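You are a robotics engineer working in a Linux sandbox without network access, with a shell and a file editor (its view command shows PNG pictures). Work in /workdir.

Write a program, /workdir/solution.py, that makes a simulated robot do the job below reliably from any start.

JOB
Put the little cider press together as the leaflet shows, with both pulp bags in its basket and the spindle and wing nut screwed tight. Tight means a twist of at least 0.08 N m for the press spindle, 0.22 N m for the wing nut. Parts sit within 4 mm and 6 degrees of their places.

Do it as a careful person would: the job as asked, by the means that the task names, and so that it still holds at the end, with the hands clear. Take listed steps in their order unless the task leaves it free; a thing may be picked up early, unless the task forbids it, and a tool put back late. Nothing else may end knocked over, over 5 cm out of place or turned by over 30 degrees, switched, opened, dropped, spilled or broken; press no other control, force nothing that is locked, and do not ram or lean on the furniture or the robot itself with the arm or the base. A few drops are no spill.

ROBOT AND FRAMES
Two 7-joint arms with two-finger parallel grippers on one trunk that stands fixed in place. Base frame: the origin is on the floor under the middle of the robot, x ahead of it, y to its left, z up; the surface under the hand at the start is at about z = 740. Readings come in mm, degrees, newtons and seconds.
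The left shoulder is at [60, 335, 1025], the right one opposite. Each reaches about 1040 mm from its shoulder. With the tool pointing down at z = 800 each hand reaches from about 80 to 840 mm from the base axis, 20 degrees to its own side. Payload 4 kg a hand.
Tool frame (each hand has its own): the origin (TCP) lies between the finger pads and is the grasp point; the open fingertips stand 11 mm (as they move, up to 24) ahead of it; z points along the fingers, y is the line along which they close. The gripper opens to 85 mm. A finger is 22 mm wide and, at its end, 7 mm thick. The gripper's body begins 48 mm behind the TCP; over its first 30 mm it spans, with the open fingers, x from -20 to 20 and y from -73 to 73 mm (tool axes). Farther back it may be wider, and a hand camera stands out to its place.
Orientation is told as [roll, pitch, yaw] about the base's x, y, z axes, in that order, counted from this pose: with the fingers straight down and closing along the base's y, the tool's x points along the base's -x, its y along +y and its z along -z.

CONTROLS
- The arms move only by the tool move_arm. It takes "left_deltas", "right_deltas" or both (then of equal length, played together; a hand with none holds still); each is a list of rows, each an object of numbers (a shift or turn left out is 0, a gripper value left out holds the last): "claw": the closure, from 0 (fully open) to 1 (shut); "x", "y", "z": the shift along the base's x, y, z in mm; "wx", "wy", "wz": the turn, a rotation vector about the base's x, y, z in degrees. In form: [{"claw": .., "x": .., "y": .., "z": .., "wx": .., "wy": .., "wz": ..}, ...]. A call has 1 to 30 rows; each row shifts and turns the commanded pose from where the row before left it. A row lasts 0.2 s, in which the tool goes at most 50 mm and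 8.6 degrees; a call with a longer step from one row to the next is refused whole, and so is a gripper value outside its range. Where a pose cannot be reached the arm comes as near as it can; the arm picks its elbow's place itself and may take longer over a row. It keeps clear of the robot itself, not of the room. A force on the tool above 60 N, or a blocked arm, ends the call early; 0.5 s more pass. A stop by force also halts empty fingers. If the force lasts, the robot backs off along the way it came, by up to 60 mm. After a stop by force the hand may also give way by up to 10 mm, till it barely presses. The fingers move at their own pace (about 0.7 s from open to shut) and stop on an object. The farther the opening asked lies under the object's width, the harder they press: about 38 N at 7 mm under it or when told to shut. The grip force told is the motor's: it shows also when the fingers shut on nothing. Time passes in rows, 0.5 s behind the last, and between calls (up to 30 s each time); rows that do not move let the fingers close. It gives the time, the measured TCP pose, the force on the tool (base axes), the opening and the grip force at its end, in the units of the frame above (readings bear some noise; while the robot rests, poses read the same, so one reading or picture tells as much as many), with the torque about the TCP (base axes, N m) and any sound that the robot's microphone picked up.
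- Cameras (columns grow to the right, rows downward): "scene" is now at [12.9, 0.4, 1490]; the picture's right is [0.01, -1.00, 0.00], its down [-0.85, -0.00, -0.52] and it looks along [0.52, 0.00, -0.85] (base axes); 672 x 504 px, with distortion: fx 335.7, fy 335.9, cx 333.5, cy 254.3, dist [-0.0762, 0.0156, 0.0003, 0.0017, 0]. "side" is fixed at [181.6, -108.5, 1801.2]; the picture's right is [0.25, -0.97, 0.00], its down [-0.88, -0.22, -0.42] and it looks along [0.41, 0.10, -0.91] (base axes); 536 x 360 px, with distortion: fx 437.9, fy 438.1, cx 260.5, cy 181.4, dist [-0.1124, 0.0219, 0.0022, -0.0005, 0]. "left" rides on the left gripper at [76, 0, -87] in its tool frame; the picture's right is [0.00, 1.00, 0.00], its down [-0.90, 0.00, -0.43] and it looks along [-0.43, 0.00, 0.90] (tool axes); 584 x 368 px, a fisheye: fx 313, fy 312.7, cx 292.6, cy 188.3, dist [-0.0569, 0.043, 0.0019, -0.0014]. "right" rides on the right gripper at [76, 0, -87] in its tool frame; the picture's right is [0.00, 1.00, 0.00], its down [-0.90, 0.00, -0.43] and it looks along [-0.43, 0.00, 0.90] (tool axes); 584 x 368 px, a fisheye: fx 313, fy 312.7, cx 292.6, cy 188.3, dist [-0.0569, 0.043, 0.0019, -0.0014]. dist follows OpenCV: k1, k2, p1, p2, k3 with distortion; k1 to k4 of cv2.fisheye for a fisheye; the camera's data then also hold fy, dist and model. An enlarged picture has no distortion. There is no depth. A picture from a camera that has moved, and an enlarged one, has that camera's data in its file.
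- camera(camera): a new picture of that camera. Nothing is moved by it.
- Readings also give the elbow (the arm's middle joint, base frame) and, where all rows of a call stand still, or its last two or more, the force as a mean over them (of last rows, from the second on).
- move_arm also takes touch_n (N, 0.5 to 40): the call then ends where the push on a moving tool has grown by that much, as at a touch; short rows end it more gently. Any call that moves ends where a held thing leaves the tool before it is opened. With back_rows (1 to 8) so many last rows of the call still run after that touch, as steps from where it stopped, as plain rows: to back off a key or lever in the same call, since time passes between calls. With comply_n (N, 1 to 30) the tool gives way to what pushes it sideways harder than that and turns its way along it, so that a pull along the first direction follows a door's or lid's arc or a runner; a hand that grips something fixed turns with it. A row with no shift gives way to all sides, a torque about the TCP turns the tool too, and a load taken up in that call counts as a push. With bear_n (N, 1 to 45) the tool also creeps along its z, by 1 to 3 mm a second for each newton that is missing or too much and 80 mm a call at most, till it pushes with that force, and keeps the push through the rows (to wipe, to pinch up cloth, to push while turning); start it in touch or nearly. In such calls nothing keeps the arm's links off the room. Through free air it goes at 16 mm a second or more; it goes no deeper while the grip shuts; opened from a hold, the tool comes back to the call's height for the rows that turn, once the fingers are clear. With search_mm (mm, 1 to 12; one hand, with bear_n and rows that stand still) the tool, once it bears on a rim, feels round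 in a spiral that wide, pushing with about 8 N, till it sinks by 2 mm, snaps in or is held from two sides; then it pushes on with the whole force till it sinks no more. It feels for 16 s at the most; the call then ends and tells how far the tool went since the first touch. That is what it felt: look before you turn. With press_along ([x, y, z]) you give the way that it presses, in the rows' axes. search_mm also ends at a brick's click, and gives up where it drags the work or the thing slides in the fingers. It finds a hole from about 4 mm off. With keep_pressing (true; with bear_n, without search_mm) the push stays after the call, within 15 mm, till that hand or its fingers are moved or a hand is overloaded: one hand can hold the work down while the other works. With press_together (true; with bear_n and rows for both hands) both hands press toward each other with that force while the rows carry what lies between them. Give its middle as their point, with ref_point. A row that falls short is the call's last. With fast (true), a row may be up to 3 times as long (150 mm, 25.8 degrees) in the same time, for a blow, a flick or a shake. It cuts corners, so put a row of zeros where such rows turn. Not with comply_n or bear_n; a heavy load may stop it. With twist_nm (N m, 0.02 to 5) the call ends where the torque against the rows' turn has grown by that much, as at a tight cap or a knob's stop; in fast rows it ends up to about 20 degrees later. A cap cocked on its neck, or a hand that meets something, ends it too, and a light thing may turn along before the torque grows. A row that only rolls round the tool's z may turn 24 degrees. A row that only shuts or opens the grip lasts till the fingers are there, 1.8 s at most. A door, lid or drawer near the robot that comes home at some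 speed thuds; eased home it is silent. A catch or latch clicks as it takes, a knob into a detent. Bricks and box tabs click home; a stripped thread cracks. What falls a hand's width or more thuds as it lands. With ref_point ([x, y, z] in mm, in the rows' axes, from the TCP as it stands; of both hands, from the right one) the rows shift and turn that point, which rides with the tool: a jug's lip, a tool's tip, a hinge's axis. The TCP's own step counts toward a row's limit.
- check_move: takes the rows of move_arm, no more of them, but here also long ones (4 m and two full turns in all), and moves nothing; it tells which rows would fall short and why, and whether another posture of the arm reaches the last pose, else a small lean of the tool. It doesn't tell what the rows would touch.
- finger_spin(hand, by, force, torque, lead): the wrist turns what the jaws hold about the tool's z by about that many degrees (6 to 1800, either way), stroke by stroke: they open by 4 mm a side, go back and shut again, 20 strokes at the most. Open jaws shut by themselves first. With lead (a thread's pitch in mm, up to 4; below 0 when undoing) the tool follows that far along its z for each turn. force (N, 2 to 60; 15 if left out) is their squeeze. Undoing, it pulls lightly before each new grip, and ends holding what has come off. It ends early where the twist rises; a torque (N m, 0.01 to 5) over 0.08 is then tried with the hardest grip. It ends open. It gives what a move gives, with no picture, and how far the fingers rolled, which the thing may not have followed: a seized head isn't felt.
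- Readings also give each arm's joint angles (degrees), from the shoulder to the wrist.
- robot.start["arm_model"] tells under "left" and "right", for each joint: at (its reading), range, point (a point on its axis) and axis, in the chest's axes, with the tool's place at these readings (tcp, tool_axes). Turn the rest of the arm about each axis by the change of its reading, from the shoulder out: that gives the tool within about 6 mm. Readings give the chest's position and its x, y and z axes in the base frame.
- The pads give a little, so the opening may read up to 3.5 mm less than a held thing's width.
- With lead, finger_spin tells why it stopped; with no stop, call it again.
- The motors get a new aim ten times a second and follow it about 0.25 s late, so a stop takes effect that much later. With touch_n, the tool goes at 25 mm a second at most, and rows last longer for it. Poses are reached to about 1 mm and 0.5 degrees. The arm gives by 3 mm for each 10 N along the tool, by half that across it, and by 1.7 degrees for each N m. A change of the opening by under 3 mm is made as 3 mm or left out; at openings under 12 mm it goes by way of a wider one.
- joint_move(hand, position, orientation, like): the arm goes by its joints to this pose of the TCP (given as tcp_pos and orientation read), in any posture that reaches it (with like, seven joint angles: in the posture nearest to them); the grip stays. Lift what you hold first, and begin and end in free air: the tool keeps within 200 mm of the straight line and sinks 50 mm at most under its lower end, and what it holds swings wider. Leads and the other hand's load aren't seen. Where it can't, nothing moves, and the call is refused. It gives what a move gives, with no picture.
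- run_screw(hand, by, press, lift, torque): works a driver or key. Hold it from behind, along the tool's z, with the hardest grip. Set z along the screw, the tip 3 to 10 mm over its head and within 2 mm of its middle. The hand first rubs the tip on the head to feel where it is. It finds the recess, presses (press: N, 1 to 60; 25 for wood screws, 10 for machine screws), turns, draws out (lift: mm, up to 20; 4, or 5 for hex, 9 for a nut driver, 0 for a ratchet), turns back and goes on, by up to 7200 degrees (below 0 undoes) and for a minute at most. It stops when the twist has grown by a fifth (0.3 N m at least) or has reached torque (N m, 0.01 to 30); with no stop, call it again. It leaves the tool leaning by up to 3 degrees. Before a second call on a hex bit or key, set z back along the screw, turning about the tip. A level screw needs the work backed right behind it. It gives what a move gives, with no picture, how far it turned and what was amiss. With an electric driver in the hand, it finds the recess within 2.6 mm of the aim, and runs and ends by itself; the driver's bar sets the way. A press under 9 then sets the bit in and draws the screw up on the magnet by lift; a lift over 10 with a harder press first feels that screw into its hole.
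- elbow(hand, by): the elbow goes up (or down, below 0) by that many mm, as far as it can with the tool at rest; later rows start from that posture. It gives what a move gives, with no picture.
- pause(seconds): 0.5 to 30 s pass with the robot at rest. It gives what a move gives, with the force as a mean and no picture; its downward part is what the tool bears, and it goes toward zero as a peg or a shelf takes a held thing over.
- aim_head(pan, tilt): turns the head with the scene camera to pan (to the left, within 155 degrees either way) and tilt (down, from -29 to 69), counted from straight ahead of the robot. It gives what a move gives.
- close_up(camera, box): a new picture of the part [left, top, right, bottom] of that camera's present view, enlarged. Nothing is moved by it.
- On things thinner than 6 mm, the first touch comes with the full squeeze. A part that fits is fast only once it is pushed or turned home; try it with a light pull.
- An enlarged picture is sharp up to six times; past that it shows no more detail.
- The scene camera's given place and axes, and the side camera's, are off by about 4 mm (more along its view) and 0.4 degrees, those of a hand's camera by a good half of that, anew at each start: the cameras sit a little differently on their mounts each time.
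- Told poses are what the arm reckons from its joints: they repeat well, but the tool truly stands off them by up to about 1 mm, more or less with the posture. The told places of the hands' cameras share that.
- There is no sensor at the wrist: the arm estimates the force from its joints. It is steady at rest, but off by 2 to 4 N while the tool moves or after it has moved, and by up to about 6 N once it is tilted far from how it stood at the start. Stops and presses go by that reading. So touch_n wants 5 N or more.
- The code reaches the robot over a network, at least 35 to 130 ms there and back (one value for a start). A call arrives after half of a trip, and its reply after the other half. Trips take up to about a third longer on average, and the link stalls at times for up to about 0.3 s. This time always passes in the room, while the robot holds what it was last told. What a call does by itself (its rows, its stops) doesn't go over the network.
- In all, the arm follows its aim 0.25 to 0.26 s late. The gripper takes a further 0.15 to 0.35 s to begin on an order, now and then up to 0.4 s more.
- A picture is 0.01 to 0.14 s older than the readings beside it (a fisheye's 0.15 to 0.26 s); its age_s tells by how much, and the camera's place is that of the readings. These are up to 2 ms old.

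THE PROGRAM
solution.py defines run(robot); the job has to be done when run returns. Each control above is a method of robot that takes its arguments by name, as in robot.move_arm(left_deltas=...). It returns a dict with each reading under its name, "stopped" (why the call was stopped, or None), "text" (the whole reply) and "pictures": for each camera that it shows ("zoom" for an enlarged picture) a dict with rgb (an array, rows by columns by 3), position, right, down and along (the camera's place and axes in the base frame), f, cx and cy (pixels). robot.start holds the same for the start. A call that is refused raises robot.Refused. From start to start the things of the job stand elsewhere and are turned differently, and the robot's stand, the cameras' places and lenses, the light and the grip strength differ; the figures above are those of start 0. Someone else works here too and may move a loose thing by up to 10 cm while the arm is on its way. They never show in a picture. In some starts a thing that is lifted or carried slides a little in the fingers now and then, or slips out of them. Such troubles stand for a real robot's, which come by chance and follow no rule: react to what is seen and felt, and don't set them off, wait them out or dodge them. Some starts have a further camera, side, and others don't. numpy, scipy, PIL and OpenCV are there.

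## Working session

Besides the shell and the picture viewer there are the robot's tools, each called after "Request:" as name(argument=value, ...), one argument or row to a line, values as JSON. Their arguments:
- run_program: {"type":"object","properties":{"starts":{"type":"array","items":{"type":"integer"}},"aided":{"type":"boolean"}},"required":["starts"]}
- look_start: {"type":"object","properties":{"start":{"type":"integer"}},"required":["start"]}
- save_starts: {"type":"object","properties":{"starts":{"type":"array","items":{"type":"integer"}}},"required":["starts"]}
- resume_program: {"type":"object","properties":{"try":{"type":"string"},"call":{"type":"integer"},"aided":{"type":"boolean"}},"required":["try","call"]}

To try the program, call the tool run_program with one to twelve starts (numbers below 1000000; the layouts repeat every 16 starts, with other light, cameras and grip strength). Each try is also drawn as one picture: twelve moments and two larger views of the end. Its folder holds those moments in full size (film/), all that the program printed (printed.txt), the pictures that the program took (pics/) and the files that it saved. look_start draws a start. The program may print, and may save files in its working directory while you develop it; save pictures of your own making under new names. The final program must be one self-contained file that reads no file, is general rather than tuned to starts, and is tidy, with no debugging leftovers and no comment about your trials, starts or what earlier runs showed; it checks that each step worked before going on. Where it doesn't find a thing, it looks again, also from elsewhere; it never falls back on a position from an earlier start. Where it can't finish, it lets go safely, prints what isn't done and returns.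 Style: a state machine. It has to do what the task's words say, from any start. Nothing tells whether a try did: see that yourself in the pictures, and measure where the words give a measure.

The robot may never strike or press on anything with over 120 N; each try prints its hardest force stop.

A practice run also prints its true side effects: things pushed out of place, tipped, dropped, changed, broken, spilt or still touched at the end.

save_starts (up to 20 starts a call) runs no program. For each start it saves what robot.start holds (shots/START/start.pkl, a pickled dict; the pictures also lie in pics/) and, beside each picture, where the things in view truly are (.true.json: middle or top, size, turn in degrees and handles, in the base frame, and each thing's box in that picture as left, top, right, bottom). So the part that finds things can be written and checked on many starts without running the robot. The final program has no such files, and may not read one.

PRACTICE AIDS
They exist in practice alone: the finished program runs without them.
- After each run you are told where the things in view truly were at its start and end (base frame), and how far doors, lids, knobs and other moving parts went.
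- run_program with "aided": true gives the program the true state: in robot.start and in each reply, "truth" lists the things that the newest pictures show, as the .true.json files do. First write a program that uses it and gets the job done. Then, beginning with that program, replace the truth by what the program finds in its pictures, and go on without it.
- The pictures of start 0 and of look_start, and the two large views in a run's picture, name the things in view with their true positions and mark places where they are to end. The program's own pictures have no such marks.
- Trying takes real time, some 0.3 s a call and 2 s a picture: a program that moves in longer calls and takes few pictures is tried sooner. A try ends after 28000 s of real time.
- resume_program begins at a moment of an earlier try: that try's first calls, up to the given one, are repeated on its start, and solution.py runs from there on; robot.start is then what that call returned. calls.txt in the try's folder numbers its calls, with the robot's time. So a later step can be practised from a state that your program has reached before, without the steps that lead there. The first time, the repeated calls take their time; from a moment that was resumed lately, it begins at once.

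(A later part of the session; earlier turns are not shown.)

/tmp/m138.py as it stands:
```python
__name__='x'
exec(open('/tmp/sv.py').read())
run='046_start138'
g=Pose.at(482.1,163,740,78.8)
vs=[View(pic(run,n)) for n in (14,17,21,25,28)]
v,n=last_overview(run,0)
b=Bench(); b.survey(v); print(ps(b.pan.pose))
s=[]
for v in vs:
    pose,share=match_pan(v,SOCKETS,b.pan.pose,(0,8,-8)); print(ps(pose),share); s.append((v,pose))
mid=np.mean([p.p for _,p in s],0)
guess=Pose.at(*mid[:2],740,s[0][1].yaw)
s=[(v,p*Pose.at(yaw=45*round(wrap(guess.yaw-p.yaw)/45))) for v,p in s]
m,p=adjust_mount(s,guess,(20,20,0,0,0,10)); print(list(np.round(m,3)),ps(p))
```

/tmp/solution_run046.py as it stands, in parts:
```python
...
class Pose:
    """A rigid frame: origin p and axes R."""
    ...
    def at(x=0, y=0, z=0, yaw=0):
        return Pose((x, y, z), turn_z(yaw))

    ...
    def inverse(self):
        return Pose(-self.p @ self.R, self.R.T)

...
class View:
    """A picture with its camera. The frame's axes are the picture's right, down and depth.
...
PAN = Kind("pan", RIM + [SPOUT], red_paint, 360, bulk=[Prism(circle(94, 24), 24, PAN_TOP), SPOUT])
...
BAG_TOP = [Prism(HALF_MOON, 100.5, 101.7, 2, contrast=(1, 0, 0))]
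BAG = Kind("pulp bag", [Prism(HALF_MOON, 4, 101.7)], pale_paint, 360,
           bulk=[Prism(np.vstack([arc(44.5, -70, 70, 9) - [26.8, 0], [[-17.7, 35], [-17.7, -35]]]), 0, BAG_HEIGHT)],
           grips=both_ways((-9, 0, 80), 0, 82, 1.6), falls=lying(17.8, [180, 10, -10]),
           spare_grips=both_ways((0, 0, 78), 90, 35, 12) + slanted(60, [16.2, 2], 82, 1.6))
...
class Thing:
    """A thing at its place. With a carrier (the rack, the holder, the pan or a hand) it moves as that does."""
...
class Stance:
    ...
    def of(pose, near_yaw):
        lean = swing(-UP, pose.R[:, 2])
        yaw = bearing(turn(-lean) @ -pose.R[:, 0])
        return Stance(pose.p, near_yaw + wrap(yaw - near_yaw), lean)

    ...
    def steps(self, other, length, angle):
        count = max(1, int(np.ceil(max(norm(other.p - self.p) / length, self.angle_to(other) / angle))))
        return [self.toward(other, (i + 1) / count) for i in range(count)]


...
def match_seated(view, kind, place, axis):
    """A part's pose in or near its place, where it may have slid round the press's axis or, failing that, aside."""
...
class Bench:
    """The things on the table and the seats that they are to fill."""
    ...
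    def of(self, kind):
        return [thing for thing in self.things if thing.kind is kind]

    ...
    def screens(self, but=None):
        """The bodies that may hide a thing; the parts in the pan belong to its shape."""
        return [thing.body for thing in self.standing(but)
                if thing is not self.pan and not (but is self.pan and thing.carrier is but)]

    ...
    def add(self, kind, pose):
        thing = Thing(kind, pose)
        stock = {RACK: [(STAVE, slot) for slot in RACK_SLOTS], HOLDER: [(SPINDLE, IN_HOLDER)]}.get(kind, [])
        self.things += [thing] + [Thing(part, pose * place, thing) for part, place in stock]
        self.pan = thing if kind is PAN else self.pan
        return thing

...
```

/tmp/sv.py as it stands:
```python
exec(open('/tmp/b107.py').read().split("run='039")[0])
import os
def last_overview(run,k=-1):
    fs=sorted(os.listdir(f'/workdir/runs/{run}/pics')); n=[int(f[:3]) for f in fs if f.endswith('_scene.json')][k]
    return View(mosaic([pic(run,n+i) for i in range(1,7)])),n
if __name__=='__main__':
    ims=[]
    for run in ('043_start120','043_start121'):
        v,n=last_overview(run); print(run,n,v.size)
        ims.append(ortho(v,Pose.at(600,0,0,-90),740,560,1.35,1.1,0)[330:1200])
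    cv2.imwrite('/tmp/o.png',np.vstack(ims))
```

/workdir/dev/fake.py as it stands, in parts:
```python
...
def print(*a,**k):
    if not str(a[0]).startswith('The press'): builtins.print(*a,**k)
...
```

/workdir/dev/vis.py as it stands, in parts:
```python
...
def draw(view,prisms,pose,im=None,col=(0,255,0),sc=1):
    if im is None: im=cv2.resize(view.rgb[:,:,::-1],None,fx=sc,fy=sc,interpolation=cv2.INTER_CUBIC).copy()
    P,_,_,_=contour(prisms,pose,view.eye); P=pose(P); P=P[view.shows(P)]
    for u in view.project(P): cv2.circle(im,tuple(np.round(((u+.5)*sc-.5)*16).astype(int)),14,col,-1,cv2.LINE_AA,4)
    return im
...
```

View /tmp/o.png

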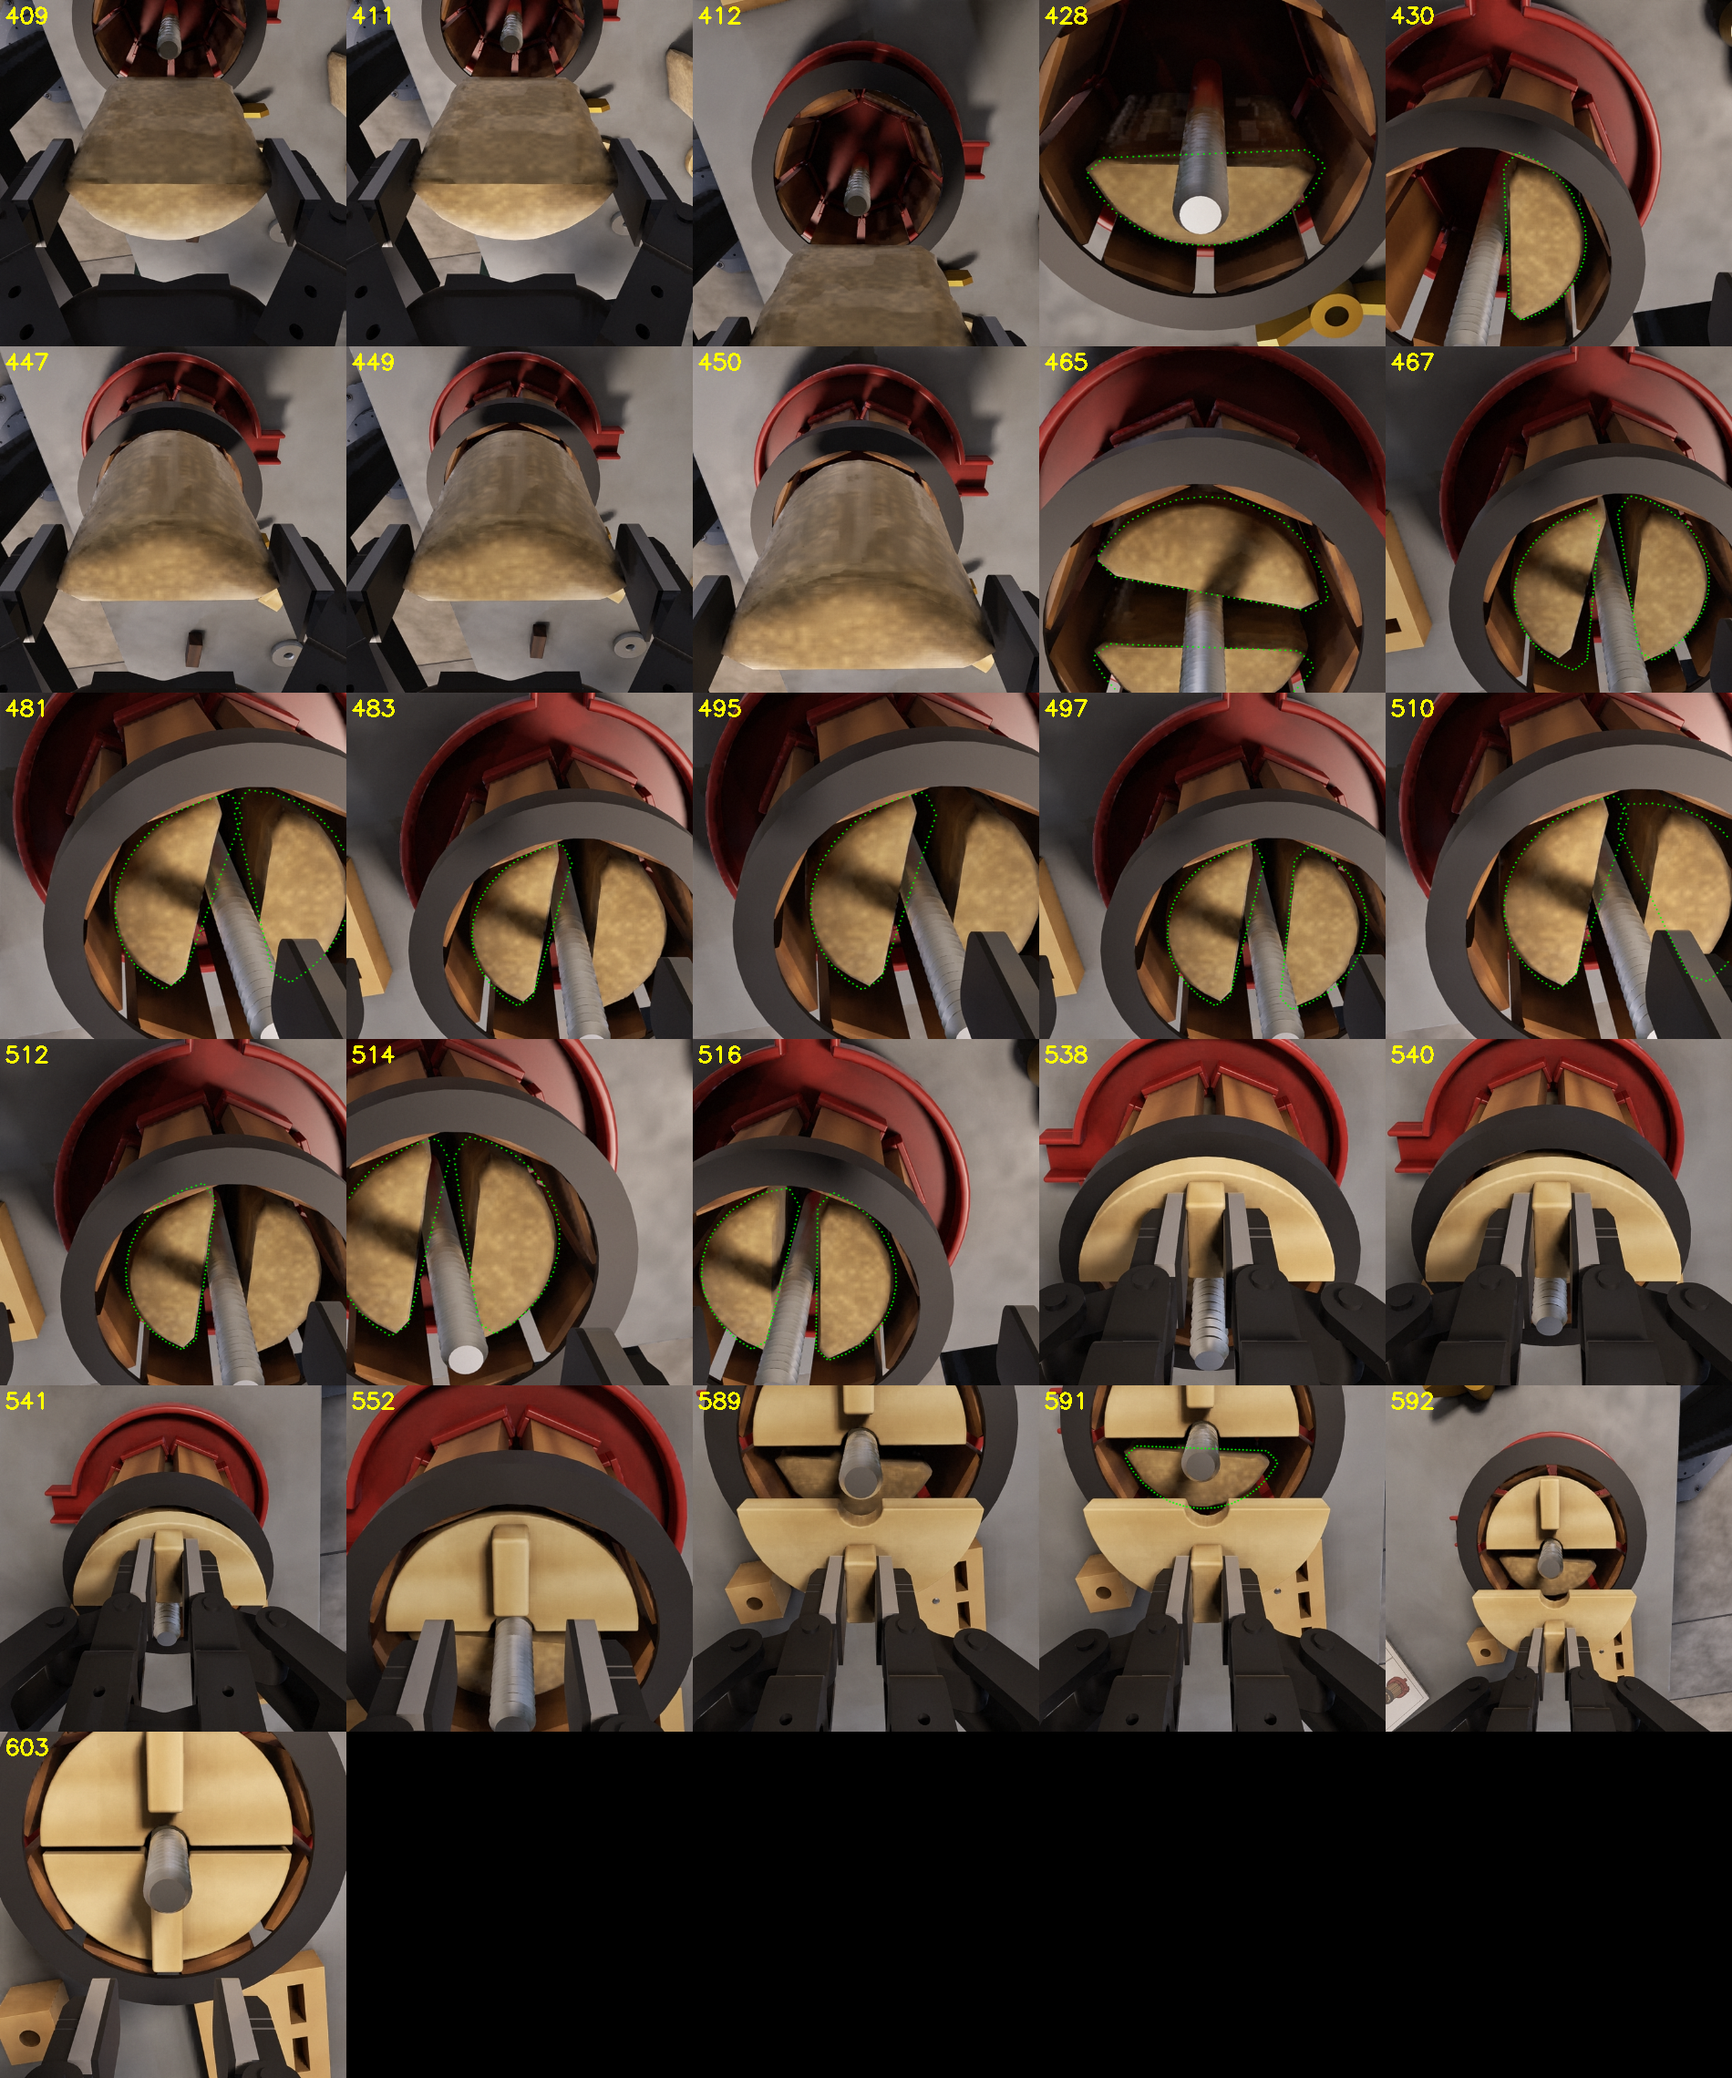

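```bash
cd /workdir; sed -i 's/last_overview(run,0)/last_overview(run,1)/' /tmp/m138.py; cat >> /tmp/m138.py <<'EOF'
pan=Pose.at(482.1,163,740,78.8)
ims=[]
for n in (428,430,465,467,481,483,495,497,510,512,514,516):
    b=Bench(); b.add(PAN,pan); 
    for st in b.steps[:4]:
        for seat in st:
            t=Thing(seat.kind,pan*seat.pose,b.pan); t.seat=seat; b.things.append(t)
    out=[]
    im=None
    for bag in b.of(BAG):
        v=View(pic(run,n),m,b.screens(bag))
        im=v.rgb[:,:,::-1].copy() if im is None else im
        place=bag.pose
        pose,share=match_seated(v,BAG,place,pan.p); e=place.inverse()*pose
        out.append('%s %.2f'%(ps(e),share))
        if share>0.5: im=draw(v,BAG_TOP,pose,im)
    print(n,out)
    im=cv2.resize(im,(400,int(400*im.shape[0]/im.shape[1])))[:400]
    c=np.zeros((400,400,3),np.uint8); c[:im.shape[0]]=im; cv2.putText(c,str(n),(5,25),0,0.8,(0,255,255),2); ims.append(c)
cv2.imwrite('/tmp/o.png',np.vstack([np.hstack(ims[i:i+4]) for i in range(0,len(ims),4)]))
EOF
timeout 300 python3 /tmp/m138.py
```

```text
(481.1 158.5 740.0 yaw 80.2 tilt 0.0)
(487.2 161.7 735.0 yaw 79.1 tilt 0.0) 0.9512041576712637
(485.9 165.6 734.4 yaw 79.0 tilt 0.0) 0.9363019701049294
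(481.0 166.3 734.1 yaw 79.2 tilt 0.0) 0.9445730363763314
(479.2 162.2 734.2 yaw 78.9 tilt 0.0) 0.8923358423921569
(482.5 158.7 734.3 yaw 78.9 tilt 0.0) 0.9079335343287487
[np.float64(2.455), np.float64(-0.1), np.float64(-6.328), np.float64(0.099), np.float64(-0.006), np.float64(-0.003)] (483.2 162.8 740.0 yaw 79.0 tilt 0.0)
428 ['(-1.3 1.3 0.1 yaw 5.4 tilt 0.0) 0.46', '(-1.3 -2.9 -0.7 yaw -7.5 tilt 0.4) 0.78']
430 ['(-3.8 11.5 -0.3 yaw 25.2 tilt 0.3) 0.38', '(-0.5 -0.0 0.1 yaw -2.4 tilt 0.3) 0.89']
465 ['(-0.6 -3.2 0.2 yaw -7.0 tilt 0.2) 0.67', '(-2.0 3.0 0.0 yaw 6.1 tilt 0.2) 0.61']
467 ['(-0.5 -7.0 -0.8 yaw -10.6 tilt 0.4) 0.86', '(-1.2 7.1 0.3 yaw 12.0 tilt 0.2) 0.79']
481 ['(0.5 -6.6 -0.4 yaw -6.9 tilt 0.1) 0.83', '(-1.4 2.2 0.5 yaw 2.4 tilt 0.5) 0.77']
483 ['(0.1 -8.1 0.1 yaw -7.0 tilt 0.2) 0.94', '(-0.9 5.7 0.0 yaw 9.2 tilt 0.5) 0.87']
495 ['(-0.5 -6.4 -0.6 yaw -5.7 tilt 0.2) 0.83', '(-1.9 7.5 -0.1 yaw 14.0 tilt 0.4) 0.75']
497 ['(-0.8 -7.3 -0.1 yaw -5.8 tilt 0.2) 0.90', '(-0.8 2.3 0.2 yaw 1.4 tilt 0.4) 0.87']
510 ['(-1.3 -6.3 -0.6 yaw -4.9 tilt 0.3) 0.83', '(-1.8 8.9 -0.1 yaw 15.9 tilt 0.3) 0.71']
512 ['(-1.2 -6.9 -0.5 yaw -4.9 tilt 0.3) 0.97', '(-1.9 8.1 0.0 yaw 12.7 tilt 0.1) 0.82']
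514 ['(-0.8 -7.4 0.2 yaw -4.9 tilt 0.1) 0.81', '(-2.2 8.8 -0.1 yaw 14.1 tilt 0.1) 0.85']
516 ['(-0.6 -4.5 -1.0 yaw -2.7 tilt 0.8) 0.92', '(-0.8 0.1 -0.0 yaw -3.3 tilt 0.2) 0.80']
```

View /tmp/o.png

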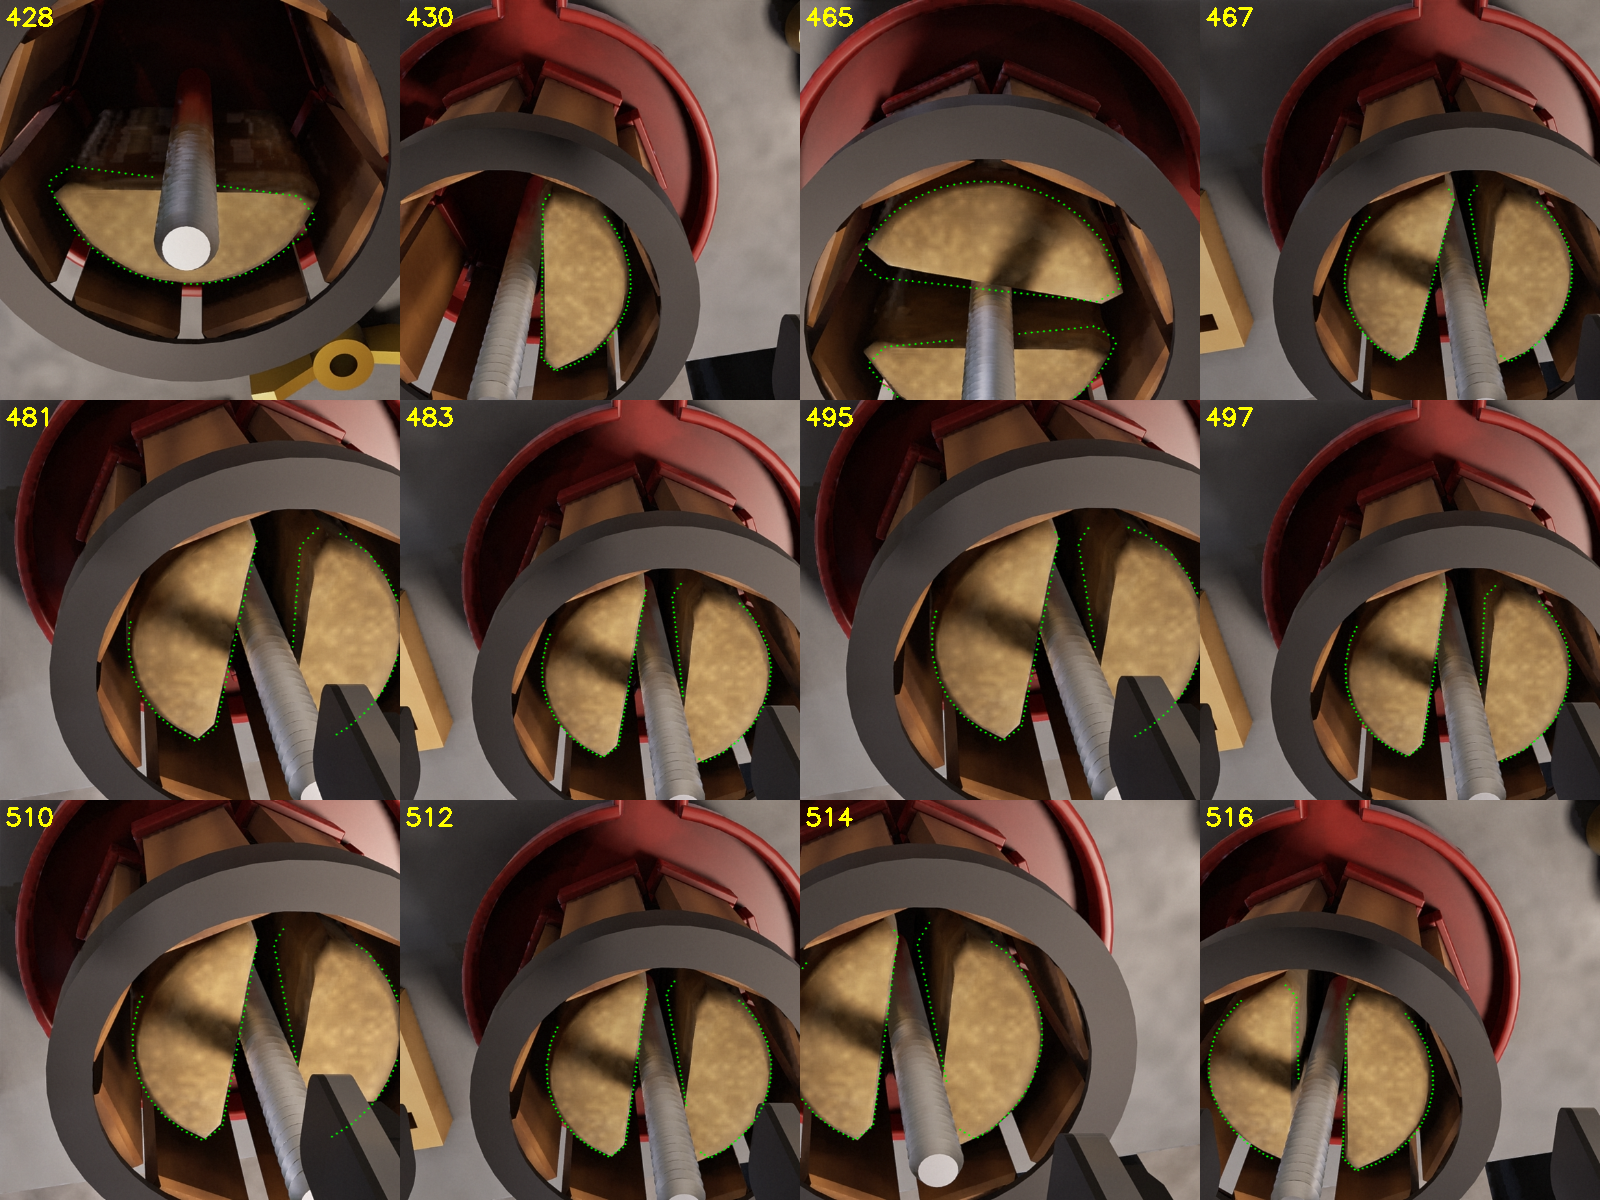

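```bash
cd /workdir; cat src/b_vision.py | sed -n 1,215p
```

```text
# ---------------------------------------------------------------- pictures

NO_MOUNT_ERROR = np.zeros(6)


class View:
    """A picture with its camera. The frame's axes are the picture's right, down and depth.

    Screens are bodies that hide what lies behind them. Twins are the same view with the hand elsewhere; an edge
    counts only if they show it too, as they do for a thing in the fingers.
    """

    def __init__(self, picture, mount=NO_MOUNT_ERROR, screens=()):
        axes = np.array([picture["right"], picture["down"], picture["along"]], float).T
        self.told = Pose(picture["position"], Rotation.from_matrix(axes).as_matrix())
        self.frame = self.told.nudged(mount)
        self.focal = vec(picture["f"], picture.get("fy", picture["f"]))
        self.middle = vec(picture["cx"], picture["cy"])
        self.model, self.dist = picture.get("model"), picture.get("dist")
        self.rgb = np.asarray(picture["rgb"])
        self.size = vec(self.rgb.shape[1], self.rgb.shape[0])
        self.screens, self.twins = list(screens), []
        self.cache = {}

    @property
    def eye(self):
        return self.frame.p

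    def project(self, points, frame=None):
        frame = frame or self.frame
        local = (np.asarray(points, float) - frame.p) @ frame.R
        xy = local[..., :2] / np.maximum(local[..., 2:], 1e-3)
        r = np.linalg.norm(xy, axis=-1, keepdims=True) + 1e-9
        if self.model == "fisheye":
            a = np.arctan(r)
            xy = xy / r * a * (1 + sum(k * a ** (2 * i + 2) for i, k in enumerate(self.dist)))
        elif self.model:
            k1, k2, p1, p2, k3 = self.dist
            x, y, r = xy[..., :1], xy[..., 1:], r.clip(0, 1.8)
            xy = xy * (1 + k1 * r ** 2 + k2 * r ** 4 + k3 * r ** 6) + np.concatenate(
                [2 * p1 * x * y + p2 * (r * r + 2 * x * x), p1 * (r * r + 2 * y * y) + 2 * p2 * x * y], -1)
        return xy * self.focal + self.middle

    def on_level(self, pixels, z):
        """Where the rays of an enlarged picture's pixels meet the height z."""
        xy = (np.asarray(pixels, float) - self.middle) / self.focal
        rays = np.concatenate([xy, np.ones_like(xy[..., :1])], -1) @ self.frame.R.T
        return self.eye + rays * ((z - self.eye[2]) / rays[..., 2:])

    def pixels_per_mm(self, point):
        return self.focal[0] / max((point - self.eye) @ self.frame.R[:, 2], 1)

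    def inside(self, pixels, margin=2):
        return ((pixels >= margin) & (pixels <= self.size - 1 - margin)).all(-1)

    def shows(self, points):
        return self.inside(self.project(points)) & ~hidden(self.screens, points, self.eye, 1.5)

    def tones(self):
        """Lightness, warmth and redness, on a scale that shade and exposure only shift."""
        if "tones" not in self.cache:
            smooth = cv2.GaussianBlur(self.rgb.astype(np.float32), (0, 0), 1.0)
            r, g, b = np.moveaxis(np.log(smooth + 12), 2, 0)
            self.cache["tones"] = np.dstack([0.4 * r + 0.45 * g + 0.15 * b, r - b, r - g])
        return self.cache["tones"]

    def colours(self):
        """The three tones, counted from those of the grey table."""
        if "colours" not in self.cache:
            tones = self.tones()[::4, ::4].reshape(-1, 3)
            tones = tones[tones[:, 0] > np.percentile(tones[:, 0], 85) - 0.7]
            grey = tones[tones[:, 1] < np.percentile(tones[:, 1], 15) + 0.1]
            self.cache["colours"] = np.moveaxis(self.tones() - np.median(grey, 0), 2, 0)
        return self.cache["colours"]

    def clutter(self, spots, radius):
        """How sharp the edges are that the picture shows within a radius of each spot."""
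        if "edges" not in self.cache:
            slopes = np.gradient(cv2.GaussianBlur(self.tones(), (0, 0), 1.5), axis=(0, 1))
            self.cache["edges"] = cv2.dilate(np.linalg.norm(np.dstack(slopes), axis=2), np.ones((11, 11)))
        disc = np.vstack([np.c_[circle(share * radius, 20), np.zeros(20)] for share in (0.2, 0.4, 0.6, 0.8, 1)])
        return sample(self.cache["edges"], self.project(spots[:, None] + disc)).max(1)

    def reduced(self, factor):
        """The same enlarged picture with fewer pixels."""
        view = copy.copy(self)
        view.rgb = cv2.resize(self.rgb, None, fx=factor, fy=factor, interpolation=cv2.INTER_AREA)
        view.focal, view.middle = self.focal * factor, (self.middle + 0.5) * factor - 0.5
        view.size, view.cache = vec(*view.rgb.shape[1::-1]), {}
        return view

    def silhouette(self, prisms, pose, corner=(0, 0), size=None):
        """The pixels that a shape covers, in the whole picture or in a part of it."""
        mask = np.zeros(np.array(self.size if size is None else size, int)[::-1], np.uint8)
        for prism in prisms:
            pixels = (self.project(pose(prism.corners)) - corner).clip(-9000, 9000)
            cv2.fillConvexPoly(mask, cv2.convexHull(np.round(pixels * 8).astype(np.int32)), 1, shift=3)
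        return mask


def sample(image, pixels):
    """The image's values at an array of pixels whose last axis holds column and row."""
    points = pixels.reshape(-1, 2).astype(np.float32)
    padded = np.zeros((-(-max(len(points), 1) // 1024) * 1024, 2), np.float32)
    padded[:len(points)] = points
    values = cv2.remap(image, padded.reshape(-1, 1024, 2), None, cv2.INTER_LINEAR, borderMode=cv2.BORDER_REPLICATE)
    return values.reshape(len(padded), -1)[:len(points)].reshape(pixels.shape[:-1] + image.shape[2:])


def edge_normals(view, pose, points, tangents, outward):
    """The pixels of outline points and the directions out of the shape there."""
    pixels = view.project(pose(points))
    normals = unit((view.project(pose(points + tangents)) - pixels)[:, ::-1] * [1, -1])
    side = ((view.project(pose(points + 0.5 * outward)) - pixels) * normals).sum(1)
    return pixels, normals * np.where(side < 0, -1, 1)[:, None]


def edge_strength(slopes, contrasts):
    """How much the changes of tones on the way out of a shape look like its edge."""
    known = (-slopes * contrasts).sum(-1).clip(0)
    return np.where(contrasts.any(-1), known, np.linalg.norm(slopes * vec(1, 1.3, 1.3), axis=-1))


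class Edges:
    """The edges that a view shows near the outline of a shape, within reach mm."""

    def __init__(self, view, prisms, pose, reach, floor=0.012):
        outline = contour(prisms, pose, view.eye)
        use = view.shows(pose(outline[0]))
        self.count = len(use)
        points, tangents, outward, contrasts = (column[use] for column in outline)
        self.view, self.in_view = view, len(points)
        self.scale = view.pixels_per_mm(pose(points.mean(0)) if len(points) else pose.p)
        pixels, normals = edge_normals(view, pose, points, tangents, outward)
        span = max(reach * self.scale, 2.0)
        offsets = np.arange(-np.ceil(span) - 1, np.ceil(span) + 1.1, 0.5)
        lines = pixels[:, None] + normals[:, None] * offsets[:, None]
        beside = normals[:, None, ::-1] * [1, -1]
        profiles = [sum(sample(twin.tones(), lines + k * beside) for k in (-3, -1.5, 0, 1.5, 3)) / 5
                    for twin in [view, *view.twins]]
        strength = edge_strength(np.gradient(profiles, 0.5, axis=2), contrasts[:, None]).min(0)
        before, here, after = strength[:, :-2], strength[:, 1:-1], strength[:, 2:]
        peaks = (here >= before) & (here > after) & (here > floor)
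        best = (peaks * np.sqrt(here) * np.exp(-0.7 * (offsets[1:-1] / span) ** 2)).argmax(1)
        rows = np.arange(len(points))
        a, b, c, found = before[rows, best], here[rows, best], after[rows, best], peaks[rows, best]
        shift = offsets[best + 1] + 0.25 * (a - c) / np.minimum(a - 2 * b + c, -1e-9)
        self.points, self.normals = points[found], normals[found]
        self.pixels = (pixels + normals * shift[:, None])[found]
        self.weights = np.sqrt(np.minimum(b[found] / (4 * floor), 1))

    def misses(self, pose, frame=None):
        """How far the shape's outline lies beside the edges, in mm."""
        return ((self.view.project(pose(self.points), frame) - self.pixels) * self.normals).sum(1) / self.scale


def solve(misses, spreads, softness, start=None):
    """The step that makes the misses small, heeding little those far over the softness.

    A spread is how far that part of the step may well go.
    """
    spreads = np.asarray(spreads, float)
    free = np.diag(spreads)[spreads > 0]
    x = np.zeros(len(free)) if start is None else start[spreads > 0] / spreads[spreads > 0]
    for _ in range(2):
        here = misses(x @ free)
        slopes = np.array([misses(x @ free + 0.001 * way) - here for way in free]) / 0.001
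        base = here - x @ slopes
        for _ in range(12):
            weighted = slopes / (softness ** 2 + (base + x @ slopes) ** 2)
            x = np.linalg.solve(weighted @ slopes.T + np.eye(len(x)), -weighted @ base)
    return x @ free


ON_LEVEL = (20, 20, 0, 0, 0, 20)


def fit(view, prisms, pose, spreads=ON_LEVEL, reaches=(5, 3, 1.5, 0.8), pivot=None, unseen=None, swell=0.0):
    """Lays a shape's outline on the edges in a view. Gives the pose and the share of the outline that is met.

    The spreads count in the pivot's frame, which is level and lies at the shape's origin unless given; swell is the
    spread of the outline itself. What is out of sight is left out of the share, or counts as met by the part unseen.
    """
    pivot = pivot or Pose(pose.p)
    local, step = pivot.inverse() * pose, None
    for reach in reaches:
        edges = Edges(view, prisms, pose, reach)
        if len(edges.points) < 8:
            return pose, 0.0
        step = solve(lambda s: (edges.misses(pivot.nudged(s[:6]) * local) + s[6]) * edges.weights,
                     (*spreads, swell), reach / 3, step)
        pose = pivot.nudged(step[:6]) * local
    met = edges.weights @ (np.abs(edges.misses(pose) + step[6]) < max(0.7, 1.3 / edges.scale))
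    if unseen is None:
        return pose, float(met / max(edges.in_view, 0.25 * edges.count))
    return pose, float((met + unseen * (edges.count - edges.in_view)) / edges.count)


def best(fits):
    return max(fits, key=lambda result: result[1])


def mosaic(tiles):
    """One picture from enlarged pictures that a resting camera took."""
    f = min(tile["f"] for tile in tiles)
    scaled = [cv2.resize(np.asarray(t["rgb"]), None, fx=f / t["f"], fy=f / t["f"], interpolation=cv2.INTER_AREA)
              for t in tiles]
    corners = np.array([np.round(0.5 - (vec(t["cx"], t["cy"]) + 0.5) * f / t["f"]) for t in tiles], int)
    low = corners.min(0)
    width, height = (corners + [image.shape[1::-1] for image in scaled]).max(0) - low
    rgb = np.zeros((height, width, 3), np.uint8)
    for (x, y), image in zip(corners - low, scaled):
        rgb[y:y + image.shape[0], x:x + image.shape[1]] = image
    return dict(tiles[0], rgb=rgb, f=f, fy=f, cx=-low[0], cy=-low[1])
```

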